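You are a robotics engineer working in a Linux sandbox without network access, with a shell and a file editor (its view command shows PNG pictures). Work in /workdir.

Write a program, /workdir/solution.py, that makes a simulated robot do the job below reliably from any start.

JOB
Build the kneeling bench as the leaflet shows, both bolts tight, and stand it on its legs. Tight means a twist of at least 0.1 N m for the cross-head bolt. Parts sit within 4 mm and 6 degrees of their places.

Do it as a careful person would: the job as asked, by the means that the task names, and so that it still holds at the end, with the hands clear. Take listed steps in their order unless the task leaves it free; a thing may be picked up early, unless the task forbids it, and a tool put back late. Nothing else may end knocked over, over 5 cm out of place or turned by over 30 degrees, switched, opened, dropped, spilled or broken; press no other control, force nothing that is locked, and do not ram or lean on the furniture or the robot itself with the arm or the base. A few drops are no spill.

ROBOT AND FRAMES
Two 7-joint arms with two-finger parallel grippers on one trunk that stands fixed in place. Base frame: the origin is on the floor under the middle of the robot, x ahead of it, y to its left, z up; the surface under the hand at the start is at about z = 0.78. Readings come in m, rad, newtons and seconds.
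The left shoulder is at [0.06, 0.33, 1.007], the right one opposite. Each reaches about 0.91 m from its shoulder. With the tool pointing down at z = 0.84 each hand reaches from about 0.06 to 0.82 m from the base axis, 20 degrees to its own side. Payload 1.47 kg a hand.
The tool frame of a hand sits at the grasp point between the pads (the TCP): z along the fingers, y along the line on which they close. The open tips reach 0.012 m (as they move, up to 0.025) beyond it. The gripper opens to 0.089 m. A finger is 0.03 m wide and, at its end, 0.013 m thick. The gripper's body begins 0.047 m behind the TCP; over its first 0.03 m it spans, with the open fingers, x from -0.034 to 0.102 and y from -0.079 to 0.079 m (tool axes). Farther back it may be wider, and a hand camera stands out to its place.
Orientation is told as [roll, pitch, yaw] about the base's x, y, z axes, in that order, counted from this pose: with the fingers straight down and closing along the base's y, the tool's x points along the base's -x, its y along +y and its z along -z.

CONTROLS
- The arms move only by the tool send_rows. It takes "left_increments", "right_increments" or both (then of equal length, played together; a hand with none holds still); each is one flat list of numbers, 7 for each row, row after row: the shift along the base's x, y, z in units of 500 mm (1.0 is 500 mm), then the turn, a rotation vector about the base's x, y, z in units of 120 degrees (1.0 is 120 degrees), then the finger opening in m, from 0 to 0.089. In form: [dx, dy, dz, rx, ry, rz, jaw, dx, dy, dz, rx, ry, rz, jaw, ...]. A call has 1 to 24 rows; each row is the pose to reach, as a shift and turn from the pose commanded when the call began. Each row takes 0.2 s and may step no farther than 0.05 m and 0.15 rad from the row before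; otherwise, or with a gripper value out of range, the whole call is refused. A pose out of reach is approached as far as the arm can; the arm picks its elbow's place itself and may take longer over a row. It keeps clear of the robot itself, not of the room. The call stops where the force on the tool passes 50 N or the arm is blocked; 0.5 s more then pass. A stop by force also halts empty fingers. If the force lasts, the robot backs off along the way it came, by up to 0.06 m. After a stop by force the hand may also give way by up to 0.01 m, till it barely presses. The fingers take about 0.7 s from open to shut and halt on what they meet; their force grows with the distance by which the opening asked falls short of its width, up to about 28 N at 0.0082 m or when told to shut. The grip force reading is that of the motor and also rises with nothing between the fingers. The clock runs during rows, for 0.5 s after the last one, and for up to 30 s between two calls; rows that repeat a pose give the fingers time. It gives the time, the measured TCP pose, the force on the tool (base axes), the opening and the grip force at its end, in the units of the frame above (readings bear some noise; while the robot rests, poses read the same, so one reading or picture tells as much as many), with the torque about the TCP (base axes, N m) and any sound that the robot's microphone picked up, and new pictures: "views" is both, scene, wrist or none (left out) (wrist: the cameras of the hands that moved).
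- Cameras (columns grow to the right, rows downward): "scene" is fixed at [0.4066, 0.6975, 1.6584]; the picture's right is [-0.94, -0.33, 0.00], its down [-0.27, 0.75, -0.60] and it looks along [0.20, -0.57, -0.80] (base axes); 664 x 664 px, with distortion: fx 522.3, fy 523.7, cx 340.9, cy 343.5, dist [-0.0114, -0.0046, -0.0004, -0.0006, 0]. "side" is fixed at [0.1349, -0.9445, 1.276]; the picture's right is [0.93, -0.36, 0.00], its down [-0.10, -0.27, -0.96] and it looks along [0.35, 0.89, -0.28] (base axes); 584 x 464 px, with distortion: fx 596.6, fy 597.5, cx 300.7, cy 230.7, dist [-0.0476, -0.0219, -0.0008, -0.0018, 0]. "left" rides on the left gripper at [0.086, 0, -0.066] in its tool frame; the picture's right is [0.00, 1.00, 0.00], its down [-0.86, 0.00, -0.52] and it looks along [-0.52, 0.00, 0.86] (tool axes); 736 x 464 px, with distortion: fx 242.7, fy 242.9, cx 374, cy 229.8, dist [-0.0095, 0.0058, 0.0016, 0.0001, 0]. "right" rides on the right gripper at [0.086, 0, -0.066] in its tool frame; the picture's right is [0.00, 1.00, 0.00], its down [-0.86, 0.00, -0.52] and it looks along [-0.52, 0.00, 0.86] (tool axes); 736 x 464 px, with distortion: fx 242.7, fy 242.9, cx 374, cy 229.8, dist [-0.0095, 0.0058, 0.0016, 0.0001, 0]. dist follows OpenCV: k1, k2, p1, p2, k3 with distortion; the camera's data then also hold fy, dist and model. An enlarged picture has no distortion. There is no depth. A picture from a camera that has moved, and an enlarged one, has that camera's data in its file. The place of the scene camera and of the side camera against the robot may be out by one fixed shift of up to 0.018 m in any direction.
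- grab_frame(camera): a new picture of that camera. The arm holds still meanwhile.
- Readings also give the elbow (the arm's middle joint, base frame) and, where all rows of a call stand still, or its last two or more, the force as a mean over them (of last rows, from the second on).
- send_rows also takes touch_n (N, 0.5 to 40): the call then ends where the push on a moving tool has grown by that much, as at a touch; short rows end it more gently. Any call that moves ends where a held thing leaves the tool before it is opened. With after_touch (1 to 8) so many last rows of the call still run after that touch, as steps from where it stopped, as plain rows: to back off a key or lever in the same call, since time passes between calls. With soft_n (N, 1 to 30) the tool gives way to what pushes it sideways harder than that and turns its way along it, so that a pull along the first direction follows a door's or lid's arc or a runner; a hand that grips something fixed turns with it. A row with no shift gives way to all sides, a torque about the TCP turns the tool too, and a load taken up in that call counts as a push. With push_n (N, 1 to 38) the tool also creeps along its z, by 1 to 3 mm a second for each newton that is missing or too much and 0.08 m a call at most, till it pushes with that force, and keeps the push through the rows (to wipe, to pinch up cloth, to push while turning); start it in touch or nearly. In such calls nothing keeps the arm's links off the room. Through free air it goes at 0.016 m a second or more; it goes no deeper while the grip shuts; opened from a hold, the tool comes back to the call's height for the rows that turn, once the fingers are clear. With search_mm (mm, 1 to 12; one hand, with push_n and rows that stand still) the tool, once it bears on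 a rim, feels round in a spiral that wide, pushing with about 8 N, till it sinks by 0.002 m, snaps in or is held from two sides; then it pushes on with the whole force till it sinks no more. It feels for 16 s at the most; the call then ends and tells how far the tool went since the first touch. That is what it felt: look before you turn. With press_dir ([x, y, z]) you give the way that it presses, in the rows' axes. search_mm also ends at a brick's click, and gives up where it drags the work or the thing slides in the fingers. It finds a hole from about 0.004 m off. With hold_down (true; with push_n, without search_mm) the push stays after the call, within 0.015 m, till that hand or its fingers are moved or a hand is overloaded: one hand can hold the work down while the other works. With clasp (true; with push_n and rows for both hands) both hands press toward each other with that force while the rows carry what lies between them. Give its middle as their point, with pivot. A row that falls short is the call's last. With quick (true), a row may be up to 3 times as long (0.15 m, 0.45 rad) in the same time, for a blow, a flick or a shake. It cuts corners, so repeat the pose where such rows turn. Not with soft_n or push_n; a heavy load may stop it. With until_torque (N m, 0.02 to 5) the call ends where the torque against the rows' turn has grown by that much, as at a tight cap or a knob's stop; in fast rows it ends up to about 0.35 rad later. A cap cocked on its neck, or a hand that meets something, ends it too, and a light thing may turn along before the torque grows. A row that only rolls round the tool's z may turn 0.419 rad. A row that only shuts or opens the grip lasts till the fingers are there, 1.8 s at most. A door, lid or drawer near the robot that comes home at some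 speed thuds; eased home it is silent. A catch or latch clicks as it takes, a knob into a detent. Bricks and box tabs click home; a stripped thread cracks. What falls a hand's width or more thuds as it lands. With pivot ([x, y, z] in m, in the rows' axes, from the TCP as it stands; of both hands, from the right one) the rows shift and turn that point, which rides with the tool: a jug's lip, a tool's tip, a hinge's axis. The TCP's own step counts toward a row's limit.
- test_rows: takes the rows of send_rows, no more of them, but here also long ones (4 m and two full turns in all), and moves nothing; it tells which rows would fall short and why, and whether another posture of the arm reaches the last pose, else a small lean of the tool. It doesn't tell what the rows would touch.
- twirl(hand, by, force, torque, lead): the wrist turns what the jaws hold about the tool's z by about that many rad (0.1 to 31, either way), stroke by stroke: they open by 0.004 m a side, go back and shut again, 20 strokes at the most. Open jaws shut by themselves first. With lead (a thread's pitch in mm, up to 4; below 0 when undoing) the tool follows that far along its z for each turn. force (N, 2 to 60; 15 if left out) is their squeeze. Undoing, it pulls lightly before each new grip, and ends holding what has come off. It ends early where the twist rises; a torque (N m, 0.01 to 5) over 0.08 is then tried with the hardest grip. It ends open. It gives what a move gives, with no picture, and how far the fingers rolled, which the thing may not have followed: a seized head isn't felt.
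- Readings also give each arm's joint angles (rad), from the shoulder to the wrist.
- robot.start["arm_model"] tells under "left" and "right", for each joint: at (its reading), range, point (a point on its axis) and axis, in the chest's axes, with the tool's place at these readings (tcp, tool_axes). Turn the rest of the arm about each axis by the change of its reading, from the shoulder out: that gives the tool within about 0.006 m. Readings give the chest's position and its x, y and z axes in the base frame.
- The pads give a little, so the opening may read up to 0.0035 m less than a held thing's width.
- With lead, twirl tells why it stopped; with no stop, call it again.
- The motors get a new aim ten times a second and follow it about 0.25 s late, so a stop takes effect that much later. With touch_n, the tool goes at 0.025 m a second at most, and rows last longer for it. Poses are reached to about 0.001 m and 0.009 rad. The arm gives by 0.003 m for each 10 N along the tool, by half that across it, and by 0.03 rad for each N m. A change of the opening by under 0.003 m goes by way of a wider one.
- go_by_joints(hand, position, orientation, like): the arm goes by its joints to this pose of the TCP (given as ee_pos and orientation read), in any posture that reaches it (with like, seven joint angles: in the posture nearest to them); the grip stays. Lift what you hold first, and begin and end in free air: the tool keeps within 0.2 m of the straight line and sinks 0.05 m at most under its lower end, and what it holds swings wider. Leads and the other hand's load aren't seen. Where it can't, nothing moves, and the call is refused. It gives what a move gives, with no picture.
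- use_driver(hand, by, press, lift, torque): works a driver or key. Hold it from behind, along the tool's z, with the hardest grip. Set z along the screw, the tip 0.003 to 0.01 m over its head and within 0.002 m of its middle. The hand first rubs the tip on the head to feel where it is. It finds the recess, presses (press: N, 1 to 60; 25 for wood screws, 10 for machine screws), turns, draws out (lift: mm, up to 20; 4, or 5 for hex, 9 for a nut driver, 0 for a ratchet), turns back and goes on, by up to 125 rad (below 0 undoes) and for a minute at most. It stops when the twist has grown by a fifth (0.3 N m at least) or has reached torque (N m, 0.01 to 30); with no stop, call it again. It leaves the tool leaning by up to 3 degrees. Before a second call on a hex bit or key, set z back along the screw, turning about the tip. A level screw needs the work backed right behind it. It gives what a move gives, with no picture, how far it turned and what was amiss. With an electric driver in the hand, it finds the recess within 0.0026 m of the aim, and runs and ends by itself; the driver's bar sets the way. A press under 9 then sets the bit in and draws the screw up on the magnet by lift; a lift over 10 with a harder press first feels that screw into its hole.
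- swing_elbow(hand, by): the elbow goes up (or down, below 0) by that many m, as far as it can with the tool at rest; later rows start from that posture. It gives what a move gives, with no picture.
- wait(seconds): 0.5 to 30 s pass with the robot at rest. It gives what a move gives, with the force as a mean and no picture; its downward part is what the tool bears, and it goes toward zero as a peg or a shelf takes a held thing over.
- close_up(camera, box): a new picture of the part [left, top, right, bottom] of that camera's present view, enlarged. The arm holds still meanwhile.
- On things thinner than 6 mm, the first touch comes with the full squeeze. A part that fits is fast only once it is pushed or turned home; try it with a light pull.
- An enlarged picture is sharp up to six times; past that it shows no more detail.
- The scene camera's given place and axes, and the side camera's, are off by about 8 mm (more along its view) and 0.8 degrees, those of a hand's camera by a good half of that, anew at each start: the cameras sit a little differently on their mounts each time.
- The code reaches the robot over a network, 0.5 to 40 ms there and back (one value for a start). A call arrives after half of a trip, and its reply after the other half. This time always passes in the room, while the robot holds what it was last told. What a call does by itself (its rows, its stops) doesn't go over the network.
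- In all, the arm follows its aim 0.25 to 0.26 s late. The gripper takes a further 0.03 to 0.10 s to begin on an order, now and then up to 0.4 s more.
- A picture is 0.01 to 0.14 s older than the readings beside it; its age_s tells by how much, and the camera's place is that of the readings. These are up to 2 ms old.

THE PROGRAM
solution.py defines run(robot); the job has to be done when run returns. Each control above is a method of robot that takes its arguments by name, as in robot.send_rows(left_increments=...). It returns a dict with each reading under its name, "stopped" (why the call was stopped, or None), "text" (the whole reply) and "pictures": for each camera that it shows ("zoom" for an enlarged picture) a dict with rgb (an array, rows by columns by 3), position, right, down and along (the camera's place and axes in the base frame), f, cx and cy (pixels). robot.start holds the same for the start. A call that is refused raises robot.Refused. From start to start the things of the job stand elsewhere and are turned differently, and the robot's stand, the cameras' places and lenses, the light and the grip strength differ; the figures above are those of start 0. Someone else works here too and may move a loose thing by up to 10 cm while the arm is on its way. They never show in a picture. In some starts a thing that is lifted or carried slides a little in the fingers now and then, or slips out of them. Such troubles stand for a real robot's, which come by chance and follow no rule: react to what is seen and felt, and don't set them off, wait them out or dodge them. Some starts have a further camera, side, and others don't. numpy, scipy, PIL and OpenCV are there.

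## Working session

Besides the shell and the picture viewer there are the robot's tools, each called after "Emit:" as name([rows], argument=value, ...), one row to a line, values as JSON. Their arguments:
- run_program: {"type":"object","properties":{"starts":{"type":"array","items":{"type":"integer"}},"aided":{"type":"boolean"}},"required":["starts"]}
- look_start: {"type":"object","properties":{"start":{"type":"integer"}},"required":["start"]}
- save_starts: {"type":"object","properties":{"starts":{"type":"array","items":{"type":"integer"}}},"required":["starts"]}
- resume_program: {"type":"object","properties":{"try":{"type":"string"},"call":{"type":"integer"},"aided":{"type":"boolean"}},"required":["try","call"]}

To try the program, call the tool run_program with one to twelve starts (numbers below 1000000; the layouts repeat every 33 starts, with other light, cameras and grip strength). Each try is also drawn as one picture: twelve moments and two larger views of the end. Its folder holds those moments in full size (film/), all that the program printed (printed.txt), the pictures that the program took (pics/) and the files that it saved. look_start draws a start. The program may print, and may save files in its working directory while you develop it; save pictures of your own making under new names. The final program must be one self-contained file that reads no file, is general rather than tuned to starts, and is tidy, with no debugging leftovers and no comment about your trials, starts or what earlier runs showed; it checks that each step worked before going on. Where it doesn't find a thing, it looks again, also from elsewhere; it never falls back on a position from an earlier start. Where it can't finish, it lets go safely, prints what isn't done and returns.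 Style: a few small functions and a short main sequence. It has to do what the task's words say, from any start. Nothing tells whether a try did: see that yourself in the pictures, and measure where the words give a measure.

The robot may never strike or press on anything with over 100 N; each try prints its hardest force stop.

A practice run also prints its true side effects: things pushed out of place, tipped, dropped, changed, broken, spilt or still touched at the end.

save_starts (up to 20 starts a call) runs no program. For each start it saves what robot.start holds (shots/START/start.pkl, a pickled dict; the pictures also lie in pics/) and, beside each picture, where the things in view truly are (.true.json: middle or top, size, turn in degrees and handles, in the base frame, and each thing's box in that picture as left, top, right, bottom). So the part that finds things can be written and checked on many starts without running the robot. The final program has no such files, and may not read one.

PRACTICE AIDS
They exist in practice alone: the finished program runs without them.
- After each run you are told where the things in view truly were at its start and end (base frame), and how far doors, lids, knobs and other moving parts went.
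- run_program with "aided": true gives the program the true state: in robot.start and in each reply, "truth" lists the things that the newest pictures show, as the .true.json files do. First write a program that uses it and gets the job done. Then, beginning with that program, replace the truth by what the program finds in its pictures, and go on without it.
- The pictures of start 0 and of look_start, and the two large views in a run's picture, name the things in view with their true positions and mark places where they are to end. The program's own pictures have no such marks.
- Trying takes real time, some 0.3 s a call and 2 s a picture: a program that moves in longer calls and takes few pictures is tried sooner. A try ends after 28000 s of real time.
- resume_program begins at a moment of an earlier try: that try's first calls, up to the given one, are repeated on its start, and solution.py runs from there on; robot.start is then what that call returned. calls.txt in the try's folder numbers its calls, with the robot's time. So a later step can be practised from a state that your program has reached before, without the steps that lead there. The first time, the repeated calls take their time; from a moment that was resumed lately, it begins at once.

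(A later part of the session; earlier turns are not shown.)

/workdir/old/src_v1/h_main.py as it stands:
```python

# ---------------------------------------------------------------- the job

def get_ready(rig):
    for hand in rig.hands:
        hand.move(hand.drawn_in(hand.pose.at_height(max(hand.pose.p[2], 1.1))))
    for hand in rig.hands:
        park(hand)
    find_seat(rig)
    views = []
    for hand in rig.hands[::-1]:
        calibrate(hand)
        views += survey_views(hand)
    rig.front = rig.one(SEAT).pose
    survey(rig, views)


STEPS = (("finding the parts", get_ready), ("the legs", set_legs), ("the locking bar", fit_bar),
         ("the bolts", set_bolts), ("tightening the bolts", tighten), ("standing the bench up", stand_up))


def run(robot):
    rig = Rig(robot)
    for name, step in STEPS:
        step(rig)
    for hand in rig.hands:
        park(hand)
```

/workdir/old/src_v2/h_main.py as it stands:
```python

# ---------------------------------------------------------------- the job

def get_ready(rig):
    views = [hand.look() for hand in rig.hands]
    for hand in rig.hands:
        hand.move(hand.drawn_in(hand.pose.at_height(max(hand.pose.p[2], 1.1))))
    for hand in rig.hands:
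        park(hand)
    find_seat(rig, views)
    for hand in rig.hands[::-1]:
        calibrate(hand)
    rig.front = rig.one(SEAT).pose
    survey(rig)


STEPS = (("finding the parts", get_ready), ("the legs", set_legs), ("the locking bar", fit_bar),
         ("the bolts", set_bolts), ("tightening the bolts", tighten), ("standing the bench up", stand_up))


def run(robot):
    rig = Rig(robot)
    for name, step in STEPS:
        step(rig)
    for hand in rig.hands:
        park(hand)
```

```bash
cd /workdir; cat src/g_steps.py src/h_main.py
```

```text
# ---------------------------------------------------------------- picking up and putting in

def way_up(tool):
    """The direction nearest to straight up in which open fingers slide along what lies between them."""
    return unit(UP - tool.y[2] * tool.y)


def approach(rig, part, plan_for, rise):
    """Bring the best hand over a part, looking again until the part is where it was thought to be."""
    for _ in range(5):
        plan = plan_for()
        if plan.hand is None:
            raise Trouble(f"no hand can get at the {part.kind.name}")
        if plan.hand is part.carrier:
            return plan
        expected, tool = plan.ways[0][0], plan.ways[0][0] @ plan.grip.pose
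        part.put(expected, part.carrier)
        plan.hand.jaw = plan.grip.jaw
        travel(plan.hand, tool + way_up(tool) * rise)
        above = plan.hand.pose
        if not part.fitted:
            sight(plan.hand, part)
        if part.pose.near(expected, 0.008) and plan.hand.pose.near(above, 0.002):
            return plan
    raise Trouble(f"the {part.kind.name} does not stay in its place")


def close_on(hand, part, grip):
    """Go down to a grip and shut the fingers, which centre the part between them."""
    goal, hand.wide = part.pose @ grip.pose, grip.jaw
    up = way_up(goal)
    hand.settle(goal + up * (up @ (hand.pose.p - goal.p)))
    if hand.move(goal + up * 0.002, 0.025, touch_n=6):
        raise Trouble(f"the fingers met something above the {part.kind.name}")
    hand.settle(goal)
    hand.grip(0)
    if not -0.004 < hand.opening - grip.width < 0.003:
        raise Trouble(f"the fingers did not close on the {part.kind.name}")
    error = goal.p - hand.pose.p
    part.put(hand.pose @ grip.pose.inv + (error - (error @ goal.y) * goal.y), hand)


def pick(rig, part, plan_for, rise, lift):
    plan = approach(rig, part, plan_for, rise)
    if not part.carrier:
        close_on(plan.hand, part, plan.grip)
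        plan.hand.shift(UP * lift, 0.05)
    sight_held(plan.hand)
    return plan


def bring(hand, place):
    """Carry the held part to a place in the seat's frame, and check both its hold and the seat once more there."""
    seat = hand.rig.seat
    for _ in range(4):
        travel(hand, seat.pose @ place @ hand.held.local.inv)
        sight_seat(hand, [hand.look()], 0.0015)
        sight_held(hand)
        if hand.held.pose.near(seat.pose @ place, 0.015):
            return
    raise Trouble("the seat does not stay in its place")


def insert(hand, goal, way, depth, force, offsets):
    """Feel the held part into an opening that begins so deep before a goal; on the rim, try a little aside."""
    part, lead = hand.held, hand.held.kind.lead
    to_go = lambda: (goal @ lead - part.pose @ lead) @ way
    if hand.move((goal + -way * (depth + 0.003)) @ part.local.inv, 0.025, part.pose @ lead, touch_n=2 * force):
        raise Trouble(f"the {part.kind.name} met something early")
    for offset in offsets:
        before = goal + (offset - way * (depth + 0.003))
        hand.settle(before @ part.local.inv, before @ lead)
        hand.shift(way * (to_go() - depth + 0.0075), 0.015, touch_n=force)
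        if to_go() < depth - 0.0045:
            hand.shift(way * (to_go() + 0.001), 0.025, touch_n=1.5 * force)
            if to_go() < max(0.004, 0.15 * depth):
                return
        hand.shift(way * (to_go() - depth - 0.003))
    raise Trouble(f"the {part.kind.name} does not go in")


def let_go(hand, pose, carrier, retreat):
    """Open the fingers on a part that now rests in a pose, and draw them away."""
    part = hand.held
    hand.grip(hand.wide)
    part.put(pose, carrier)
    hand.shift(retreat)


def relay(rig, part, grips, spots, plan_from):
    """Set a part down on the seat, at the spot from which it can best be taken anew."""
    seat = rig.seat
    plan_to = lambda spot: choose(rig, part, grips, 0.06, upright_ways(part, seat.pose @ spot, 0.05))

    def cost(spot):
        total = crowding(rig, part, seat.pose @ spot + UP * 0.012)
        for plan in (plan_to, lambda spot: plan_from(seat.pose @ spot)):
            total += plan(spot).cost if total < np.inf else 0
        return total

    spot = min(spots, key=cost)
    plan = pick(rig, part, lambda: plan_to(spot), 0.06, 0.03)
    hand, spot = plan.hand, seat.pose.inv @ plan.ways[1][0]
    bring(hand, spot + UP * 0.025)
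    hand.move((seat.pose @ spot + -UP * 0.006) @ part.local.inv, 0.025, touch_n=3)
    let_go(hand, seat.pose @ spot, None, -0.05 * hand.pose.z)


def around(a, b, count):
    """Offsets in steps of two vectors, nearest first."""
    steps = sorted(itertools.product(range(-3, 4), repeat=2), key=lambda step: np.hypot(step[0], 1.1 * step[1]))
    return [i * a + j * b for i, j in steps[:1] + steps[:count]]


def moves(rig, kind, places, plan_for):
    """Parts of a kind with their places on the seat, one pair after the other until all are fitted."""
    for _ in range(6):
        parts = [part for part in rig.all(kind) if not part.fitted]
        free = [place for place in places if all(length(place - part.local.p) > 0.03 for part in rig.fitted(kind))]
        if not parts:
            return
        cost = {(i, j): min(plan_for(part, place).cost, 1e3) for i, part in enumerate(parts) for j, place in enumerate(free)}
        pairs = min((list(enumerate(order)) for order in itertools.permutations(range(len(free)), len(parts))),
                    key=lambda pairs: sum(map(cost.get, pairs)))
        i, j = min(pairs, key=lambda pair: (not parts[pair[0]].carrier, parts[pair[0]].pose.z[2] > 0.9, cost[pair]))
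        yield parts[i], free[j]
    raise Trouble(f"a {kind.name} does not stay in its place")


# ---------------------------------------------------------------- the legs

def corner_grip(side, yaw, lean):
    """A slanting grip over one of the leg's top corners, which also suits a leg that stands on its side."""
    tool = tool_down((0, 0.065 * side, 0.165 - 0.009 * side), yaw, -side * np.sign(yaw) * lean)
    return Grip(tool + 0.03 * tool.z, 8 * lean ** 2, 0.018, 0.04)


ACROSS = (np.pi / 2, -np.pi / 2)
LEG_GRIPS = ([pinch(UP * depth, yaw, lean, 0.018, 0.04) for yaw in ACROSS
              for depth, lean in ((0.117, 0), (0.12, 0.15), (0.124, 0.3), (0.12, -0.15), (0.124, -0.3), (0.13, 0.45))]
             + [corner_grip(side, yaw, lean) for side in (-1, 1) for yaw in ACROSS for lean in (0.65, 0.8, 0.95)])
MORTISE_GRIPS = [pinch(-0.005 * UP, yaw, way * np.pi / 4, 0.022, 0.029, -way * FINGER_HALF,
                       Pose(0.011 * UP, turn(Y * face))) for face in ACROSS for yaw in ACROSS for way in (-1, 1)]


def lower_leg(hand, goal):
    """Feel one corner of the tipped leg into its slot, draw it to the slot's end and let the other corner follow."""
    leg, tip = hand.held, goal.x * 0.08
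    tipped = (goal + (0.005 * UP - 0.003 * goal.y)).turned(-tip, goal @ LEG.lead)
    insert(hand, tipped, -UP, 0.007, 3.5, [k * 0.0006 * goal.x for k in (0, 1, -1, 0, 2, -2, 3, -3)])
    hand.shift(0.004 * goal.y, 0.015, touch_n=2.5)
    corner = leg.pose @ LEG.lead
    if not hand.move(leg.pose.turned(tip, corner) @ leg.local.inv, 0.025, corner, touch_n=3.5):
        hand.shift(UP * (goal.p[2] - leg.pose.p[2]), 0.015, touch_n=3.5)
    hand.grip(0.025)


def set_legs(rig):
    """Both legs go into their slots with the tall edge away from the robot; one that lies flat is first set on edge."""
    seat = rig.seat
    plan_for = lambda leg, slot, source=None: choose(rig, leg, LEG_GRIPS, 0.075,
                                                     upright_ways(leg, seat.pose @ Pose(slot), 0.075), source=source)
    on_edge = [flat([x, 0, 0.065], yaw) @ Pose(R=turn(X * side)) @ Pose(-0.08 * UP)
               for x in (-0.05, 0.05) for yaw in np.arange(8) * np.pi / 4 for side in ACROSS]
    for leg, slot in moves(rig, LEG, SLOTS, plan_for):
        if plan_for(leg, slot).hand is None:
            relay(rig, leg, MORTISE_GRIPS, on_edge, lambda source: plan_for(leg, slot, source))
        hand = pick(rig, leg, lambda: plan_for(leg, slot), 0.075, 0.031).hand
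        bring(hand, Pose(slot + UP * 0.032))
        lower_leg(hand, seat.pose @ Pose(slot))
        let_go(hand, seat.pose @ Pose(slot), seat, UP * 0.075)
        inspect(hand, LEG)


# ---------------------------------------------------------------- the locking bar

# Places of the bar's middle along the seat: its nose meets the first leg, the first push ends, it meets the second.
FIRST_LEG, THROUGH, SECOND_LEG = -0.352, -0.135, -0.032


def bar_grips(offsets, sides, leans):
    grips = [pinch(np.array([offset, 0, -0.0055]), side, lean, 0.036, 0.046)
             for offset in offsets for side in sides for lean in leans]
    return [grip._replace(cost=grip.cost + 30 * abs(grip.pose.p[0] - offsets[0])) for grip in grips]


TAIL_GRIPS = bar_grips([-0.1], [np.pi], [-0.18])


def in_mortise(end, along):
    """The bar's pose on the seat with its middle so far along, coming from one end (-1 or 1)."""
    return flat([-end * along, 0, MORTISE], 0 if end < 0 else np.pi)


def bar_rests(end, along):
    """The bar's pose once it is let go: level, or with its nose hanging down until that is in the second leg."""
    pose = in_mortise(end, along) + UP * (BAR_RESTS - MORTISE)
    droop = np.arctan2(BAR_RESTS - 0.009, max(along, THROUGH) - FIRST_LEG - 2 * LEG_FACE) if along < SECOND_LEG else 0
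    return pose.turned(pose.y * droop, np.array([end * (0.16 - LEG_FACE), 0, 0.01]))


def slide_bar(hand, end, along):
    """Push the held bar along its mortise, with a new start wherever it rubs."""
    for _ in range(4):
        if not hand.move(hand.rig.seat.pose @ in_mortise(end, along) @ hand.held.local.inv, 0.025, touch_n=3):
            return


def leave_bar(hand, end):
    seat = hand.rig.seat
    let_go(hand, seat.pose @ bar_rests(end, -end * (seat.pose.inv @ hand.held.pose.p)[0]), seat, UP * 0.06)
    inspect(hand, BAR)


def thread_bar(hand, end, touching, along):
    """Feel the held bar's nose into the mortise that it is about to touch, and push it on."""
    entered = hand.rig.seat.pose @ in_mortise(end, touching + 0.014)
    insert(hand, entered, entered.x, 0.014, 2.5, around(0.002 * UP, 0.002 * entered.y, 13))
    slide_bar(hand, end, along)


def start_bar(rig):
    """Push the bar through the first leg; if no hand can do that at once, lay it across the seat first."""
    seat, bar = rig.seat, rig.one(BAR)

    def plan_for(source=None):
        lanes = [[seat.pose @ in_mortise(end, along) for along in (FIRST_LEG - 0.02, THROUGH)] for end in (-1, 1)]
        return choose(rig, bar, TAIL_GRIPS, 0.06, [lane for lane in lanes if crowding(rig, bar, lane[0]) < np.inf],
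                      source=source)

    if plan_for().cost > (1e3 if bar.carrier else 8):
        relay(rig, bar, bar_grips((0, -0.04, -0.08, -0.11, -0.135), (0, np.pi), (0, 0.2, -0.2, 0.35)),
              [flat([0, y, 0.009], yaw) for y in (0.025, 0.045) for yaw in (0.85, 1.0, 1.15, np.pi / 2, -1.0)], plan_for)
    plan = pick(rig, bar, plan_for, 0.06, 0.025)
    hand, end = plan.hand, np.sign((seat.pose.inv @ plan.ways[1][0]).p[0])
    travel(hand, plan.ways[1][0] @ bar.local.inv)
    sight_held(hand)
    thread_bar(hand, end, FIRST_LEG, THROUGH)
    leave_bar(hand, end)


def draw_bar(rig):
    """One stroke that brings the threaded bar nearer to its place, by a grip between the legs where there is room."""
    seat, bar = rig.seat, rig.one(BAR)
    if bar.local.p[0] * bar.local.x[0] > 0.01:
        bar.put(bar.alike(bar.pose)[1], seat)
    end = -np.sign(bar.local.x[0])
    along = -end * bar.local.p[0]
    goal = min(0.0, along + 0.118)
    middle = -(along + goal) / 2
    grips = bar_grips([middle + 0.026], [np.pi], [0]) + bar_grips([middle - 0.026], [0], [0])
    if along < THROUGH - 0.04:
        goal, grips = THROUGH, TAIL_GRIPS
    plan = approach(rig, bar, lambda: choose(rig, bar, grips, 0.06, [[seat.pose @ in_mortise(end, goal)]]), 0.06)
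    hand = plan.hand
    close_on(hand, bar, plan.grip)
    hand.settle(seat.pose @ in_mortise(end, along) @ bar.local.inv)
    if along < SECOND_LEG - 0.006:
        slide_bar(hand, end, min(goal, SECOND_LEG - 0.006))
    if along < SECOND_LEG < goal:
        thread_bar(hand, end, SECOND_LEG, goal)
    if goal > SECOND_LEG and length(bar.pose.p - seat.pose @ in_mortise(end, goal).p) < 0.03:
        hand.settle(seat.pose @ bar_rests(end, goal) @ bar.local.inv + UP * 0.0005)
    leave_bar(hand, end)


def fit_bar(rig):
    """The bar goes through both legs until its holes lie over the inserts."""
    bar = rig.one(BAR)
    for _ in range(8):
        holes = np.sort(bar.local @ BAR_HOLES, axis=0) - INSERTS
        if rig.fitted(BOLT) or (bar.fitted and np.abs(holes[:, 0]).max() < 0.0012 and np.abs(holes[:, 1]).max() < 0.002):
            return
        (draw_bar if bar.fitted else start_bar)(rig)
    raise Trouble("the bar's holes do not come over the inserts")


# ---------------------------------------------------------------- the bolts

BOLT_GRIPS = [pinch(-0.0075 * UP, 0, lean, 0.011, 0.024, -0.018 * lean) for lean in (0, 0.15, 0.3, 0.45)]
DRIVER_GRIPS = [pinch(UP * 0.163, 0, lean, 0.042, 0.066, -0.028 * lean) for lean in (0, 0.12, 0.24, 0.36, 0.5)]


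def set_bolts(rig):
    """Both bolts go through the bar's holes onto the inserts."""
    seat = rig.seat
    holes = [at_height(hole, BOLT_LOOSE) for hole in rig.one(BAR).local @ BAR_HOLES]
    plan_for = lambda bolt, hole: choose(rig, bolt, BOLT_GRIPS, 0.05, upright_ways(bolt, seat.pose @ Pose(hole), 0.05))
    for bolt, hole in moves(rig, BOLT, holes, plan_for):
        plan = pick(rig, bolt, lambda: plan_for(bolt, hole), 0.05, 0.03)
        hand, place = plan.hand, seat.pose.inv @ plan.ways[1][0]
        bring(hand, place + UP * 0.04)
        insert(hand, seat.pose @ place, -UP, 0.0295, 2.5, around(0.0008 * X, 0.0008 * Y, 13))
        let_go(hand, seat.pose @ place, seat, UP * 0.05)
        inspect(hand, BOLT)


def lean_on(hand):
    """Press the driver down, which runs its motor, until the bolt sinks no more; gives how far it sank."""
    heights = [hand.pose.p[2]]
    while len(heights) < 3 or (heights[-3] - heights[-1] > 0.0012 and len(heights) < 12):
        hand.follow([hand.pose] * 8, push_n=11, press_dir=list(-UP))
        heights.append(hand.pose.p[2])
    return heights[0] - heights[-1]


def drive(hand, bolt):
    """Set the driver's tip in a bolt's head and drive it, until the head is seen to bear on the bar."""
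    driver = hand.held
    sight_bolt(hand, bolt)
    for count, offset in enumerate(around(0.002 * unit(at_height(hand.pose.x, 0)), 0.0018 * hand.pose.y, 5)):
        above, sank = flat(bolt.pose.p + offset + UP * 0.009, heading(driver.pose.x)), 0
        if not hand.move(above @ driver.local.inv, 0.025, driver.pose.p, touch_n=4):
            hand.settle(above @ driver.local.inv, above.p)
            hand.shift(-UP * 0.02, 0.02, touch_n=3)
            sank = lean_on(hand)
        hand.shift(UP * 0.035, 0.04)
        sight_held(hand)
        sight_bolt(hand, bolt)
        if bolt.local.p[2] < BOLT_TIGHT + 0.0022 and (count or sank > 0.0055):
            return
    raise Trouble("a bolt does not draw tight")


def put_driver_back(rig):
    driver = rig.one(DRIVER)
    plan = pick(rig, driver, lambda: choose(rig, driver, DRIVER_GRIPS, 0.06, upright_ways(driver, rig.driver_home, 0.09)),
                0.06, 0.04)
    hand, home = plan.hand, plan.ways[1][0]
    travel(hand, (home + UP * 0.09) @ driver.local.inv)
    sight_held(hand)
    insert(hand, home, -UP, 0.064, 3.5, around(0.002 * X, 0.002 * Y, 13))
    let_go(hand, home, None, UP * 0.075)
    sight(hand, driver)


def tighten(rig):
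    """The electric driver draws both bolts tight and goes back into its block."""
    driver = rig.one(DRIVER)
    over = lambda bolt: upright_ways(bolt, flat(bolt.pose.p), 0.03)
    at_home = lambda: not driver.carrier and length(driver.middle - rig.driver_home @ DRIVER_BOX[0]) < 0.015
    if not driver.carrier and not at_home():
        put_driver_back(rig)
    loose = [bolt for bolt in rig.all(BOLT) if bolt not in rig.tight]
    loose.sort(key=lambda bolt: -length(bolt.pose.p - rig.driver_home.p))
    while loose:
        plan = pick(rig, driver, lambda: choose(rig, driver, DRIVER_GRIPS, 0.085, *map(over, loose)), 0.075, 0.085)
        bring(plan.hand, rig.seat.pose.inv @ plan.ways[1][0] + UP * 0.03)
        drive(plan.hand, loose[0])
        rig.tight.append(loose.pop(0))
    if not at_home():
        put_driver_back(rig)
    if not at_home():
        raise Trouble("the driver does not stand in its block")


# ---------------------------------------------------------------- turning the bench over

BAR_ROLL_GRIPS = [pinch(UP * 0.0035, yaw, lean, 0.036, 0.058) for yaw in (0, np.pi) for lean in (0, 0.2, -0.2)]
EDGE_ROLL_GRIPS = [pinch(-UP * depth, yaw, lean, 0.02, 0.042, frame=Pose([0, -0.08, -0.01], turn(X * np.pi / 2)))
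                   ._replace(cost=3 * lean ** 2) for yaw in (0, np.pi)
                   for depth, lean in ((0.056, 0), (0.05, 0.25), (0.05, -0.25), (0.044, 0.5), (0.044, -0.5))]


def can_follow(hand, poses):
    sparse = [poses[round(k)] for k in np.linspace(0, len(poses) - 1, 24)]
    return "every row is in reach" in hand.rig.robot.test_rows(**hand.rows(sparse))["text"]


def roll_poses(seat, shift, yaw, start, end):
    """The seat's poses from one angle to another, just clear of the table; the place shifts and turns early on."""
    base = seat.pose @ rolled(start).inv
    early = np.clip(np.linspace(0, 4, 29), 0, 1)
    angles = np.interp(np.arange(29), [4 * (length(shift) > 0), 28], [start, end])
    return [base @ flat(share * shift, share * yaw) @ rolled(angle, 0.007) for share, angle in zip(early, angles)]


def roll_options(rig, start, end, grips, back):
    """Ways to roll the bench from one angle to another that touch nothing: cost, hand, grip and where it goes."""
    bench, others = rig.riders(rig.seat), rig.boxes(rig.seat)[1:]
    for along, across, yaw in itertools.product((0, 0.04, -0.04, 0.07), (0, -0.02, -0.04, 0.02), (0, 0.15, -0.15)):
        shift = np.array([along, across, 0])
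        poses = roll_poses(rig.seat, shift, yaw, start, end)[::4]
        free = gaps(np.concatenate([placed(bench, pose) for pose in poses[1:]]), others)
        if free.min() < 0.004:
            continue
        for hand, grip in itertools.product(rig.hands, grips):
            tool = [pose @ grip.pose for pose in poses]
            tool += [tool[0] + UP * 0.08, tool[-1] @ Pose(-UP * back)]
            reach = min(hand.spare_reach(pose) for pose in tool)
            room = gaps(np.concatenate([hand.boxes(pose, 0.05) for pose in tool]), others)
            if reach > 0.005 and room.min() > 0.004:
                cost = grip.cost + (0.03 / reach) ** 2 + np.sum((0.01 / free) ** 2) + (hand.roll(tool[0]) / 2.3) ** 4
                yield cost + 12 * length(shift) + 100 * max(across, 0) + 5 * abs(yaw), hand, grip, shift, yaw


def way_out(hand, pose, back):
    """Poses that draw the open fingers back off the bench, and then up while they swing to point down."""
    free = pose @ Pose(-UP * back)
    return glide(pose, free, 0.05) + glide(free, hand.drawn_in(tool_down(at_height(free.p, TRAVEL), tool_yaw(free))), 0.12)


def plan_roll(rig, start, end, grips, back):
    """The best way to roll the bench that the arm can follow; its ways are the seat's pose and where the bench goes."""
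    for hand in rig.hands:
        park(hand)
    for cost, hand, grip, shift, yaw in sorted(roll_options(rig, start, end, grips, back), key=first)[:80]:
        hand.jaw = grip.jaw
        tool = [pose @ grip.pose for pose in roll_poses(rig.seat, shift, yaw, start, end)]
        if can_follow(hand, route(hand, tool[0] + UP * 0.08) + tool + way_out(hand, tool[-1], back)):
            return Plan(cost, hand, grip, [[rig.seat.pose], (shift, yaw)])
    raise Trouble("no hand can turn the bench")


def roll_bench(rig, start, end, short, grips, back):
    """Lift the bench a little, roll it from one resting angle almost to the next, set it down and look at it."""
    seat = rig.seat
    _, hand, grip, (_, (shift, yaw)) = approach(rig, seat, lambda: plan_roll(rig, start, end - short, grips, back), 0.08)
    path, rests = roll_poses(seat, shift, yaw, start, end - short), seat.pose @ rolled(start).inv @ flat(shift, yaw) @ rolled(end)
    close_on(hand, seat, grip)
    hand.settle(path[0] @ seat.local.inv)
    hand.follow([pose @ seat.local.inv for pose in path[1:]])
    hand.shift(-UP * 0.03, 0.02, touch_n=6)
    hand.grip(hand.wide)
    seat.put(rests)
    hand.follow(way_out(hand, hand.pose, back))
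    views = look_down(rig, seat.middle)
    if refit(rig, views, seat, level_motions(0.025, 0.08), 11) < SURE:
        locate(rig, seat, views)


def stand_up(rig):
    """Two quarter turns toward the robot: by the bar onto its side, then by the seat's edge onto its legs."""
    for _ in range(5):
        if rig.seat.pose.z[2] > 0.5:
            roll_bench(rig, 0, ON_SIDE, 0.05, BAR_ROLL_GRIPS, 0.04)
        elif rig.seat.pose.z[2] > -0.5:
            roll_bench(rig, ON_SIDE, STANDING, 0.015, EDGE_ROLL_GRIPS, 0.065)
        else:
            return
    raise Trouble("the bench does not stay on its legs")


# ---------------------------------------------------------------- the job

def get_ready(rig):
    if rig.driver_home is None:
        del rig.parts[1:]
        find_seat(rig)
        survey(rig)


def back_away(hand, keep=True):
    """Get a hand clear of the work; a part that it cannot keep is set down, and is then to be looked for."""
    rig, part = hand.rig, hand.held
    gripped = part and hand.opening > 0.004
    if gripped and keep and not part.lost and part.kind is not SEAT and not (part.kind is BAR and belongs(rig, part)):
        return
    if part:
        if gripped:
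            hand.shift(-UP * 0.12, 0.025, touch_n=3)
        part.put(part.pose)
        part.lost = True
    if part or hand.pose.p[2] < TRAVEL:
        hand.grip(max(hand.jaw, hand.wide))
        hand.move(hand.drawn_in(hand.pose @ Pose(-0.06 * UP), 0.005), 0.025, touch_n=10)


def recover(rig):
    """After a mishap: get the hands clear, and see anew where things are."""
    for hand in rig.hands:
        back_away(hand)
    if rig.driver_home is None:
        return
    for part in rig.parts:
        if part.lost:
            locate(rig, part)
    holding = [hand.held.kind for hand in rig.hands if hand.held]
    if rig.seat.pose.z[2] > 0.5 and holding in ([], [BAR]):
        hand = min(rig.hands, key=lambda hand: length(rig.seat.middle - hand.shoulder) + bool(hand.held))
        inspect(hand, next((kind for kind in (BOLT, BAR) if rig.fitted(kind)), LEG))


def finish(rig):
    for hand in rig.hands:
        back_away(hand, keep=False)
    for hand in rig.hands:
        park(hand)


STEPS = (("finding the parts", get_ready), ("setting the legs", set_legs), ("fitting the locking bar", fit_bar),
         ("putting the bolts in", set_bolts), ("tightening the bolts", tighten), ("standing the bench up", stand_up))


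def run(robot):
    rig, done = Rig(robot), 0
    for attempt in range(10):
        try:
            if attempt:
                recover(rig)
            for done, (_, step) in enumerate(STEPS):
                step(rig)
            print("The bench is built, its bolts are tight and it stands on its legs.")
            break
        except (Trouble, robot.Refused) as trouble:
            print(f"Trouble with {STEPS[done][0]}: {trouble}")
    else:
        print("Not done:", ", ".join(name for name, _ in STEPS[done:]))
    try:
        finish(rig)
    except (Trouble, robot.Refused) as trouble:
        print(f"The hands are not back at rest: {trouble}")
```

```bash
cd /workdir; cat spy.py watch.py recs.py sub.py fake.py t_a.py; ls runs | tail -30; ls runs/035_start34 runs/035_start34/rec | head -80
```

```text
"""development wrapper: logs calls, keeps the truth, records what the perception saw"""
import os,sys,pickle,time,copy,traceback
import numpy as np, cv2
import core
from core import *
np.set_printoptions(precision=4,suppress=True,linewidth=220)
LOG=open('log.txt','w') if '/runs/' in os.getcwd() else sys.stdout
NAMES={'seat':'bench seat','leg':'bench leg','locking bar':'locking bar','bolt':'cross-head bolt','electric driver':'electric cross screwdriver'}
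CENTRE={'seat':[0,0,-.01],'leg':[0,0,.087],'locking bar':[0,0,0],'bolt':[0,0,-.0195],'electric driver':[0,0,.153]}
class Spy:
    def __init__(s,robot):
        s._r=robot; s.start=robot.start; s.truth=robot.start.get('truth',[]); s.all=list(s.truth); s.n=0; s.t=0; s.Refused=robot.Refused; s.views=[]; s.k=0
    def __getattr__(s,name):
        f=getattr(s._r,name)
        def call(**kw):
            r=f(**kw); s.n+=1; s.t=r.get('time_s',s.t)
            if r.get('pictures'): s.truth=r.get('truth',[]); s.all+=s.truth
            if name=='send_rows':
                h='left' if 'left_increments' in kw else 'right'
                ex=[l[:150] for l in r['text'].split('\n') if not l.startswith(('left_','right_','chest','time_s','left joints','right joints','stops so far','truth','hardest press'))]
                ex=[l.replace("the force on the tool changed by as much as was asked",'touch')[:60] if 'as much as was' in l else l for l in ex]
                if ex or 'push_n' in kw or 'touch_n' in kw:
                    log('    ',h[0],{k:v for k,v in kw.items() if 'incr' not in k and k!='press_dir'},r[h+'_ee_pos'],'F',r.get(h+'_mean force',r[h+'_force']),'M',r[h+'_moment'],'jaw',r[h+'_opening'],*ex)
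            if name=='test_rows' and 'every row' not in r['text']: log('     test',r['text'][:170].replace('\n',' '))
            return r
        return call
SPY=None
def log(*a): print(f'{SPY.n:3d} {SPY.t:5.1f}' if SPY else '',*a,file=LOG,flush=True)
def true_of(part,truth=None):
    c=part.pose@CENTRE[part.kind.name]
    T=[t for t in (SPY.truth if truth is None else truth) if t['name']==NAMES[part.kind.name]]
    return min(T,key=lambda t:length(np.array(t['centre'])-c),default=None)
def miss(part,truth=None):
    t=true_of(part,truth); return None if t is None else (part.pose@CENTRE[part.kind.name]-t['centre'])*1000
def err(part,truth=None):
    t=true_of(part,truth)
    return 'unseen' if t is None else f"err {np.round(miss(part,truth),1)} yaw {np.degrees(heading(part.pose.x)):.1f}/{t['yaw']} tilt {np.degrees(np.arccos(min(1,part.pose.z[2]))):.1f}/{t['tilt']}"
def state(rig):
    idx=lambda c: None if c is None else c.side if isinstance(c,Hand) else rig.parts.index(c)
    P=lambda q: q and (q.p,q.R)
    return dict(parts=[(p.kind.name,p.local.p,p.local.R,idx(p.carrier)) for p in rig.parts],lost=[p.lost for p in rig.parts],
                reading={k:v for k,v in rig.reading.items() if k not in('pictures','truth','text','arm_model')},tight=[idx(p) for p in rig.tight],
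                hands={h.side:(h.fix.copy(),h.jaw) for h in rig.hands},wide=[h.wide for h in rig.hands],front=P(rig.front),home=P(rig.driver_home))
def pack(v):
    d=dict(v.__dict__); d={k:d[k] for k in('rgb','mounted','f','centre','dist','size','camera','in_front')}
    d['rgb']=cv2.imencode('.png',d['rgb'],[cv2.IMWRITE_PNG_COMPRESSION,1])[1]
    for k in('mounted','camera'): d[k]=(d[k].p,d[k].R)
    return d
def record(kind,rig,hand,part,views,before=None,truth=None,**extra):
    os.makedirs('rec',exist_ok=True); SPY.k+=1
    pickle.dump(dict(kind=kind,side=hand and hand.side,part=part and rig.parts.index(part),views=[pack(v) for v in views],state=before or state(rig),after=state(rig),truth=SPY.truth if truth is None else truth,call=SPY.n,**extra),
                open(f"rec/{SPY.k:03d}_{kind}_{part.kind.name.split()[-1] if part else ''}.pkl",'wb'))
def trace(*names):
    for name in names:
        def wrap_(f,name=name):
            def g(*a,**k):
                try: return f(*a,**k)
                finally: log(name,*[x.side if isinstance(x,Hand) else x.kind.name for x in a if isinstance(x,(Hand,Part))],*[f'{x.pose.p} lean {np.arccos(min(1,-x.pose.z[2])):.2f} roll {x.roll(x.pose):.1f} q7 {x.read("joint angles")[6]:.1f} jaw {x.opening}' for x in a[:1] if isinstance(x,Hand)])
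            return g
        setattr(core,name,wrap_(getattr(core,name)))
def run(robot):
    global SPY
    SPY=Spy(robot); t=time.time()
    try: core.run(SPY); log('END')
    except Exception as e:
        log('FAIL',traceback.format_exc()[-1500:]); print('FAIL',repr(e),[f.name for f in traceback.extract_tb(e.__traceback__)][2:])
    print(f'sim {SPY.t:.0f} real {time.time()-t:.0f}')
KINDS={k.name:k for k in vars(core).values() if isinstance(k,Kind)}
def set_state(rig,st):
    rig.parts=[Part(KINDS[n],Pose(p,R)) for n,p,R,c in st['parts']]
    for part,(n,p,R,c) in zip(rig.parts,st['parts']):
        part.carrier=None if c is None else rig.hands[c=='right'] if isinstance(c,str) else rig.parts[c]
    for h in rig.hands: h.fix,h.jaw=st['hands'][h.side]
    for h,w in zip(rig.hands,st.get('wide',())): h.wide=w
    for p,l in zip(rig.parts,st.get('lost',())): p.lost=l
    rig.tight=[rig.parts[i] for i in st.get('tight',())]
    if st.get('front'): rig.front=Pose(*st['front'])
    if st.get('home'): rig.driver_home=Pose(*st['home'])
def resume(robot,rec,which='after'):
    global SPY
    import glob
    start=dict(robot.start)
    if 'left_ee_pos' not in start: start=dict(robot.wait(seconds=.5))
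    start['pictures']={c:robot.grab_frame(camera=c)['pictures'][c] for c in('left','right')}
    SPY=Spy(robot); SPY.start=start; rig=Rig(SPY)
    set_state(rig,pickle.load(open(glob.glob('/workdir/runs/'+rec+'*')[0],'rb'))[which])
    return rig
"""logging-only wrappers round the perception"""
import spy,core,builtins
from spy import *
STACK=[]
old_look=Hand.look
def look(self,*a,**k):
    v=old_look(self,*a,**k)
    for s in STACK: s['views'].append(v); s['truth']=list(spy.SPY.truth)+s['truth']
    return v
Hand.look=look
old_fit=core.fit
def fit_(*a,**k):
    m,q=old_fit(*a,**k)
    if STACK: STACK[-1]['q'].append(round(float(q),2))
    return m,q
core.fit=fit_
def newest(T):
    out=[]
    for t in T:
        if not any(o['name']==t['name'] and length(np.subtract(o['centre'],t['centre']))<.02 for o in out): out.append(t)
    return out
def watch(name,tag,get,limit=2.5):
    f=getattr(core,name)
    def g(*a,**k):
        hand=a[0] if isinstance(a[0],Hand) else None; rig=hand.rig if hand else a[0]
        s=dict(views=[v for x in a if isinstance(x,list) for v in x],truth=list(spy.SPY.truth) if any(isinstance(x,list) for x in a) else [],q=[]); b=state(rig); STACK.append(s)
        was={p:p.pose for p in rig.parts}; parts=get(*a) if name not in('survey','find_seat') else None
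        try: return f(*a,**k)
        finally:
            STACK.pop(); T=newest(s['truth']); parts=get(*a) if parts is None else parts
            record(tag,rig,hand,parts[0] if parts and name!='survey' else None,s['views'],b,T)
            for p in parts:
                d=miss(p,T); mv=length(p.pose@CENTRE[p.kind.name]-was[p]@CENTRE[p.kind.name])*1000 if p in was else 0
                line=f"{tag} {p.kind.name} moved {mv:.1f} {err(p,T)} q {s['q'][-6:]}"
                log(f'#{spy.SPY.k}',line,'fitted' if p.fitted else '')
                if d is not None and length(d)>limit: print(f'#{spy.SPY.k}',line[:95])
    setattr(core,name,g)
watch('find_seat','findseat',lambda rig:rig.all(SEAT))
watch('survey','survey',lambda rig:[p for p in rig.parts if p.kind.name in NAMES],3)
watch('sight','sight',lambda h,p:[p])
watch('sight_held','held',lambda h:[h.held],3.5)
watch('sight_seat','seat',lambda h,*a:[h.rig.seat])
watch('inspect','inspect',lambda h,k:h.rig.fitted(k)+[h.rig.seat],3)
watch('sight_bolt','bolt',lambda h,b:[b,h.held],3)
watch('locate','locate',lambda rig,p,*a:[p],0)
trace('lower_leg','close_on','let_go','insert','drive','lean_on','roll_bench','relay','recover','back_away','put_driver_back')

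TROUBLES=[0]; T0=time.time(); LIMIT=[4,2600]
class Abort(Exception): pass
def print_(*a):
    builtins.print(*[str(x)[:130] for x in a]); log('PRINT',*a); TROUBLES[0]+=1
    if sys.exc_info()[1]:
        log([f.name for f in traceback.extract_tb(sys.exc_info()[2]) if f.name!='g'])
        if TROUBLES[0]>=LIMIT[0] or time.time()-T0>LIMIT[1]: raise Abort()
core.print=print_
old_raise=Hand.raise_elbow
def raise_elbow(h):
    n,e,p=spy.SPY.n,h.read('elbow'),h.pose; old_raise(h)
    if spy.SPY.n>n: log('  elbow',h.side,e,h.read('elbow'),'tool moved',length(h.pose.p-p.p).round(4),h.rig.reading['stopped'])
Hand.raise_elbow=raise_elbow
def measure_twist(rig):
    for b in rig.all(BOLT):
        plan=choose(rig,b,[pinch(-0.0033*UP,0,0,.011,.024)],.05); h=plan.hand; h.jaw=.024
        g=(plan.ways[0][0]@plan.grip.pose).at_height(.8288+FINGERTIP)
        travel(h,g+UP*.05); h.look(); y0=true_of(b)['yaw']
        h.settle(g+UP*.01); h.move(g,.02,touch_n=4); h.grip(0); r=rig.call('wait',seconds=2.); m0=r[h.side+'_moment'][2]; a0=tool_yaw(h.pose); out=[]
        for k in range(7):
            h.follow([h.pose.turned(-UP*.02*(j+1),h.pose.p) for j in range(2)]); r=rig.call('wait',seconds=1.); h.look(); m=r[h.side+'_moment'][2]-m0
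            out.append(f"{np.degrees(wrap(a0-tool_yaw(h.pose))):.0f}/{y0-true_of(b)['yaw']:.0f}/{m:.2f}")
        builtins.print('twist hand/bolt/Nm',h.opening,*out)
        h.grip(.024); h.shift(UP*.06)
def with_twist():
    S=list(core.STEPS); done=[]
    S.insert(5,('twist',lambda rig:done or (done.append(1),measure_twist(rig)))); core.STEPS=tuple(S)
"""offline access to recorded views"""
import glob,pickle,cv2,numpy as np,core
from core import *
import spy
def unpack(d):
    v=View.__new__(View); v.__dict__.update(d); v.rgb=cv2.imdecode(d['rgb'],1); v.mounted=Pose(*d['mounted']); v.camera=Pose(*d['camera']); return v
class Still:
    def __init__(s): s.start=pickle.load(open('/workdir/shots/0/start.pkl','rb'))
_still=Still()
def load(f,after=False):
    r=pickle.load(open(f,'rb')); rig=Rig(_still); st=r['after' if after else 'state']; rig.reading=st['reading']; spy.set_state(rig,st)
    r['views']=[unpack(v) for v in r['views']]; r['rig']=rig; r['hand']=r['side'] and rig.hands[r['side']=='right']; r['part']=r['part'] and rig.parts[r['part']]; r['file']=f
    return r
def files(pat,runs='02[78]'): return sorted(glob.glob(f'/workdir/runs/{runs}'+('' if 'start' in runs else '*')+f'/rec/*{pat}*'))
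_load=load
def load(f,after=False):
    r=_load(f,after); h=r['hand']
    for v in r['views']:
        v.rig=r['rig']
        if not hasattr(v,'in_front'):
            if h is not None and r['kind']!='cal': v.in_front=h.boxes(h.pose,h.opening)
            else:
                P=v.mounted@r['rig'].hands[0].mount.inv; v.in_front=placed(gripper_boxes(OPEN),P)
    return r
def draw(view,parts,motion=Pose(),col=(0,255,255),im=None,up=1):
    if im is None: im=cv2.resize(view.rgb[...,::-1],None,fx=up,fy=up,interpolation=cv2.INTER_CUBIC)
    for part in parts:
        o=[p.boxes for p in view.rig.parts[1:] if p not in parts]+[np.zeros((0,4,3))]
        P,_=silhouette(view,part,motion,np.concatenate(o))
        for q in view.pixels(P): cv2.circle(im,tuple(np.round((q+.5)*up-.5).astype(int)),1,col,-1)
    return im
def terr(r,pose=None):
    part=r['part']; pose=pose or part.pose; c=pose@spy.CENTRE[part.kind.name]
    T=[t for t in r['truth'] if t['name']==spy.NAMES[part.kind.name]]
    t=min(T,key=lambda t:length(np.array(t['centre'])-c)); per=180/max(1,part.kind.turns/2)
    return (c-t['centre'])*1000,(np.degrees(heading(pose.x))-t['yaw']+per/2)%per-per/2,t
np.set_printoptions(precision=2,suppress=True,linewidth=200)
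def sub(p,*pairs):
    p='/workdir/src/'+[f for f in __import__('os').listdir('/workdir/src') if f.startswith(p)][0]
    s=open(p).read()
    for a,b in zip(pairs[::2],pairs[1::2]):
        if isinstance(a,tuple):
            i=s.index(a[0]); j=s.index(a[1],i) if a[1] else len(s); s=s[:i]+b+s[j:]
        else:
            assert s.count(a)==1,(p,a,s.count(a)); s=s.replace(a,b)
    open(p,'w').write(s)
"""kinematic dry run of the planner on saved layouts"""
import sys,pickle,time,traceback
import numpy as np, core
from core import *
from lay import things
from scipy.spatial.transform import Rotation as Ro
def from_truth(t):
    n=t['name']; c=np.array(t['centre']); y=np.radians(t.get('yaw',0))
    if n=='bench seat':
        y=y if np.sin(y)>0 else y+np.pi
        return Part(SEAT,flat(at_height(c,SEAT_TOP),y))
    if n=='bench leg': return Part(LEG,flat(at_height(c,LEG_FOOT),y+np.pi))
    if n=='locking bar': return Part(BAR,flat(at_height(c,TABLE+.009),y))
    if n=='cross-head bolt': return Part(BOLT,flat(at_height(c,TABLE+.039),0))
    if n=='electric cross screwdriver': return Part(DRIVER,flat(at_height(c,DRIVER_TIP),y))
    if n=='cross screwdriver': return Part(HAND_DRIVER,flat(at_height(c,DRIVER_TIP),y))
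    if n=='tool block': return Part(TOOL_BLOCK,flat(at_height(c,TABLE),y))
    if n=='leg holder': return Part(HOLDER,flat(at_height(c,TABLE),y))
def complete(parts):
    k=lambda K:[p for p in parts if p.kind is K]
    seat=k(SEAT)[0].pose
    if not k(DRIVER): parts+= [Part(DRIVER,(seat@flat([.36,0,0])).at_height(DRIVER_TIP)),Part(HAND_DRIVER,(seat@flat([.36,-.083,0])).at_height(DRIVER_TIP))]
    if not k(TOOL_BLOCK):
        a,b=k(DRIVER)[0].pose.p,k(HAND_DRIVER)[0].pose.p; parts.append(Part(TOOL_BLOCK,flat(at_height((a+b)/2,TABLE),heading(b-a))))
    if not k(HOLDER):
        a,b=sorted(k(LEG),key=lambda l:-(l.pose.p@seat.x)); d=unit(b.pose.p-a.pose.p); parts.append(Part(HOLDER,flat(at_height(a.pose.p+.06*d,TABLE),heading(d))))
    return parts
class Fake:
    def __init__(s,n):
        s.start=pickle.load(open(f'shots/{n}/start.pkl','rb')); s.r=dict(s.start); s.t=0; s.calls=0; s.trace=[]
    def send_rows(s,touch_n=None,push_n=None,press_dir=None,**kw):
        for h in s.rig.hands:
            inc=kw.get(h.side+'_increments')
            if inc is None: continue
            inc=np.reshape(inc,(-1,7)); assert len(inc)<=24
            P=h.pose; prev=P
            for r in inc:
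                Q=Pose(P.p+r[:3]*.5,turn(r[3:6]*np.radians(120))@P.R)
                assert length(Q.p-prev.p)<=.05 and length(turn_vector(Q.R@prev.R.T))<=.15,('step',length(Q.p-prev.p)); prev=Q
                assert h.spare_reach(Q)>-.003,('reach',h.side,Q.p)
                s.trace.append((h.side,Q))
            s.r=dict(s.r); s.r[h.side+'_ee_pos']=list(Q.p); s.r[h.side+'_orientation']=list(Ro.from_matrix(Q.R@DOWNWARD).as_euler('xyz'))
            s.r[h.side+'_opening']=r[6] if r[6]>0 else s.width
            q=list(s.r[h.side+'_joint angles']); q[6]=h.sign*h.roll(Q); s.r[h.side+'_joint angles']=q
            s.t+=len(inc)*.2+.5; s.calls+=1
        s.r['stopped']=None; s.r['text']=''
        return s.r
    def test_rows(s,**kw): return {'text':'every row is in reach'}
def surveyed(n):
    import glob,spy
    for f in sorted(glob.glob(f'/workdir/runs/*_start{n}/rec/*survey*'))[::-1]:
        P=[Part(spy.KINDS[k],Pose(p,R)) for k,p,R,c in pickle.load(open(f,'rb'))['after']['parts'][1:] if k!='bit']
        if len(P)==11: return P
def dry(n,parts=None,verbose=True,prepare=None):
    f=Fake(n); rig=Rig(f); f.rig=rig; out=[]
    rig.parts+=parts or surveyed(n) or complete([p for p in map(from_truth,{(t['name'],tuple(np.round(t['centre'],2))):t for t in things(n)}.values()) if p])
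    d=rig.one(DRIVER); rig.parts.append(Part(BIT,d.pose)); rig.one(BIT).put(d.pose,d); rig.driver_home=d.pose
    for name in 'sight sight_held sight_seat'.split(): setattr(core,name,lambda *a:None)
    core.Hand.look=lambda *a:None
    core.Hand.raise_elbow=lambda s:None; core.refit=lambda *a,**k:1.; core.revise=lambda *a,**k:(1.,False)
    def sight_bolt(hand,bolt):
        tool=hand.pose
        for side in (-.035,.035,0): hand.move(tool+side*tool.y)
        bolt.put(bolt.pose.at_height(SEAT_TOP+BOLT_TIGHT),rig.seat)
    core.sight_bolt=sight_bolt
    def close_on(hand,part,grip):
        f.width=grip.width; P=part.pose@grip.pose
        out.append(f"{part.kind.name[:3]}:{hand.side[0]} ln{np.arccos(min(1,-P.z[2])):.2f} r{hand.roll(P):.1f} s{hand.spare_reach(P)*1000:.0f}")
        old(hand,part,grip)
    old=dry.close_on; core.close_on=close_on
    t=time.time(); rig.front=rig.one(SEAT).pose
    try:
        for h in rig.hands: h.move(h.drawn_in(h.pose.at_height(max(h.pose.p[2],1.1))))
        if prepare: prepare(rig)
        for name,step in STEPS[1:]: step(rig)
        finish(rig)
        res='ok'
    except Exception as e:
        res='FAIL '+repr(e)+(traceback.format_exc()[-600:] if not isinstance(e,Trouble) else str([f.name for f in traceback.extract_tb(e.__traceback__)][1:]))
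    if verbose: print(n,res,f't={f.t:.0f} calls={f.calls} cpu={time.time()-t:.0f}',' | '.join(out) if verbose>1 or res!='ok' else '',flush=True)
    return res
dry.close_on=core.close_on
if __name__=='__main__':
    for n in map(int,sys.argv[1:]): dry(n)
from recs import *
from mont import mont
import sys
ims=[]
for a in sys.argv[3:]:
    s,n,*k=a.split(':'); r=load(files(n+'_*','*_start'+s)[-1]); p=r['part']
    for v in ([r['views'][int(k[0])]] if k else r['views']):
        im=np.uint8(255*(v.rgb[...,::-1]/255.)**.6).copy(); ims.append(draw(v,[p],im=im))
mont(ims,cols=int(sys.argv[2]),w=int(sys.argv[1]))
028_start5
028_start7
028_start8
028_start9
029_start11
030_start11
031_start11
032_start12
032_start13
032_start14
032_start15
032_start16
032_start17
032_start18
032_start19
033_start16
034_start18
034_start19
034_start3
034_start6
035_start18
035_start19
035_start3
035_start33
035_start34
035_start35
035_start37
035_start38
035_start40
035_start6
runs/035_start34:
calls.txt
film.png
log.txt
printed.txt
rec
solution.py

runs/035_start34/rec:
001_findseat_seat.pkl
002_survey_.pkl
003_sight_leg.pkl
004_held_leg.pkl
005_seat_seat.pkl
006_held_leg.pkl
007_seat_seat.pkl
008_inspect_leg.pkl
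009_sight_leg.pkl
010_held_leg.pkl
011_seat_seat.pkl
012_held_leg.pkl
013_seat_seat.pkl
014_inspect_leg.pkl
015_sight_bar.pkl
016_held_bar.pkl
017_locate_bar.pkl
018_seat_seat.pkl
019_inspect_leg.pkl
020_sight_bar.pkl
021_held_bar.pkl
022_seat_seat.pkl
023_held_bar.pkl
024_sight_bar.pkl
025_held_bar.pkl
026_held_bar.pkl
027_seat_seat.pkl
028_inspect_bar.pkl
029_seat_seat.pkl
030_inspect_bar.pkl
031_seat_seat.pkl
032_inspect_bar.pkl
033_inspect_bar.pkl
034_inspect_bar.pkl
```

```bash
cd /workdir; grep -n -i "block\|trouble" runs/035_start34/log.txt | head -30; wc -l runs/035_start34/log.txt
```

```text
56:155 252.4 PRINT Trouble with fitting the locking bar: the left arm stopped: stopped in row 8 (left hand): the held thing left the tool; the commanded pose is now the measured one
111:275 477.5      l {} [0.2972, 0.4716, 1.14] F [0.7, -0.8, -0.4] M [0.03, -0.03, -0.01] jaw 0.0462 the left forearm leant on something, up to 23 N stopped in row 21 (left hand): the arm was blocked (forearm on something outside); the commanded pose is now the measured one
112:275 477.5 PRINT Trouble with putting the bolts in: the left arm stopped: stopped in row 21 (left hand): the arm was blocked (forearm on something outside); the commanded pose is now the measured one
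116:276 479.5      l {} [0.2976, 0.5005, 1.1491] F [0.4, 0.3, 0.3] M [0.0, -0.02, 0.02] jaw 0.0462 the left forearm leant on something, up to 31 N stopped in row 3 (left hand): the arm was blocked (forearm on something outside); the commanded pose is now the measured one
120:276 479.5 PRINT Trouble with putting the bolts in: the left arm stopped: stopped in row 3 (left hand): the arm was blocked (forearm on something outside); the commanded pose is now the measured one
124:277 480.8      l {} [0.2985, 0.5333, 1.1499] F [-0.5, -0.1, 0.6] M [0.0, -0.03, 0.01] jaw 0.0462 the left forearm leant on something, up to 15 N stopped in row 3 (left hand): the arm was blocked (forearm on something outside); the commanded pose is now the measured one
128:277 480.8 PRINT Trouble with putting the bolts in: the left arm stopped: stopped in row 3 (left hand): the arm was blocked (forearm on something outside); the commanded pose is now the measured one
144:    raise Trouble(f"the {self.side} arm stopped: {stopped or 'out of reach'}")
145:core.Trouble: the left arm stopped: stopped in row 3 (left hand): the arm was blocked (forearm on something outside); the commanded pose is now the measured one
154:    print(f"Trouble with {STEPS[done][0]}: {trouble}")
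157:    if TROUBLES[0]>=LIMIT[0] or time.time()-T0>LIMIT[1]: raise Abort()
160 runs/035_start34/log.txt
```

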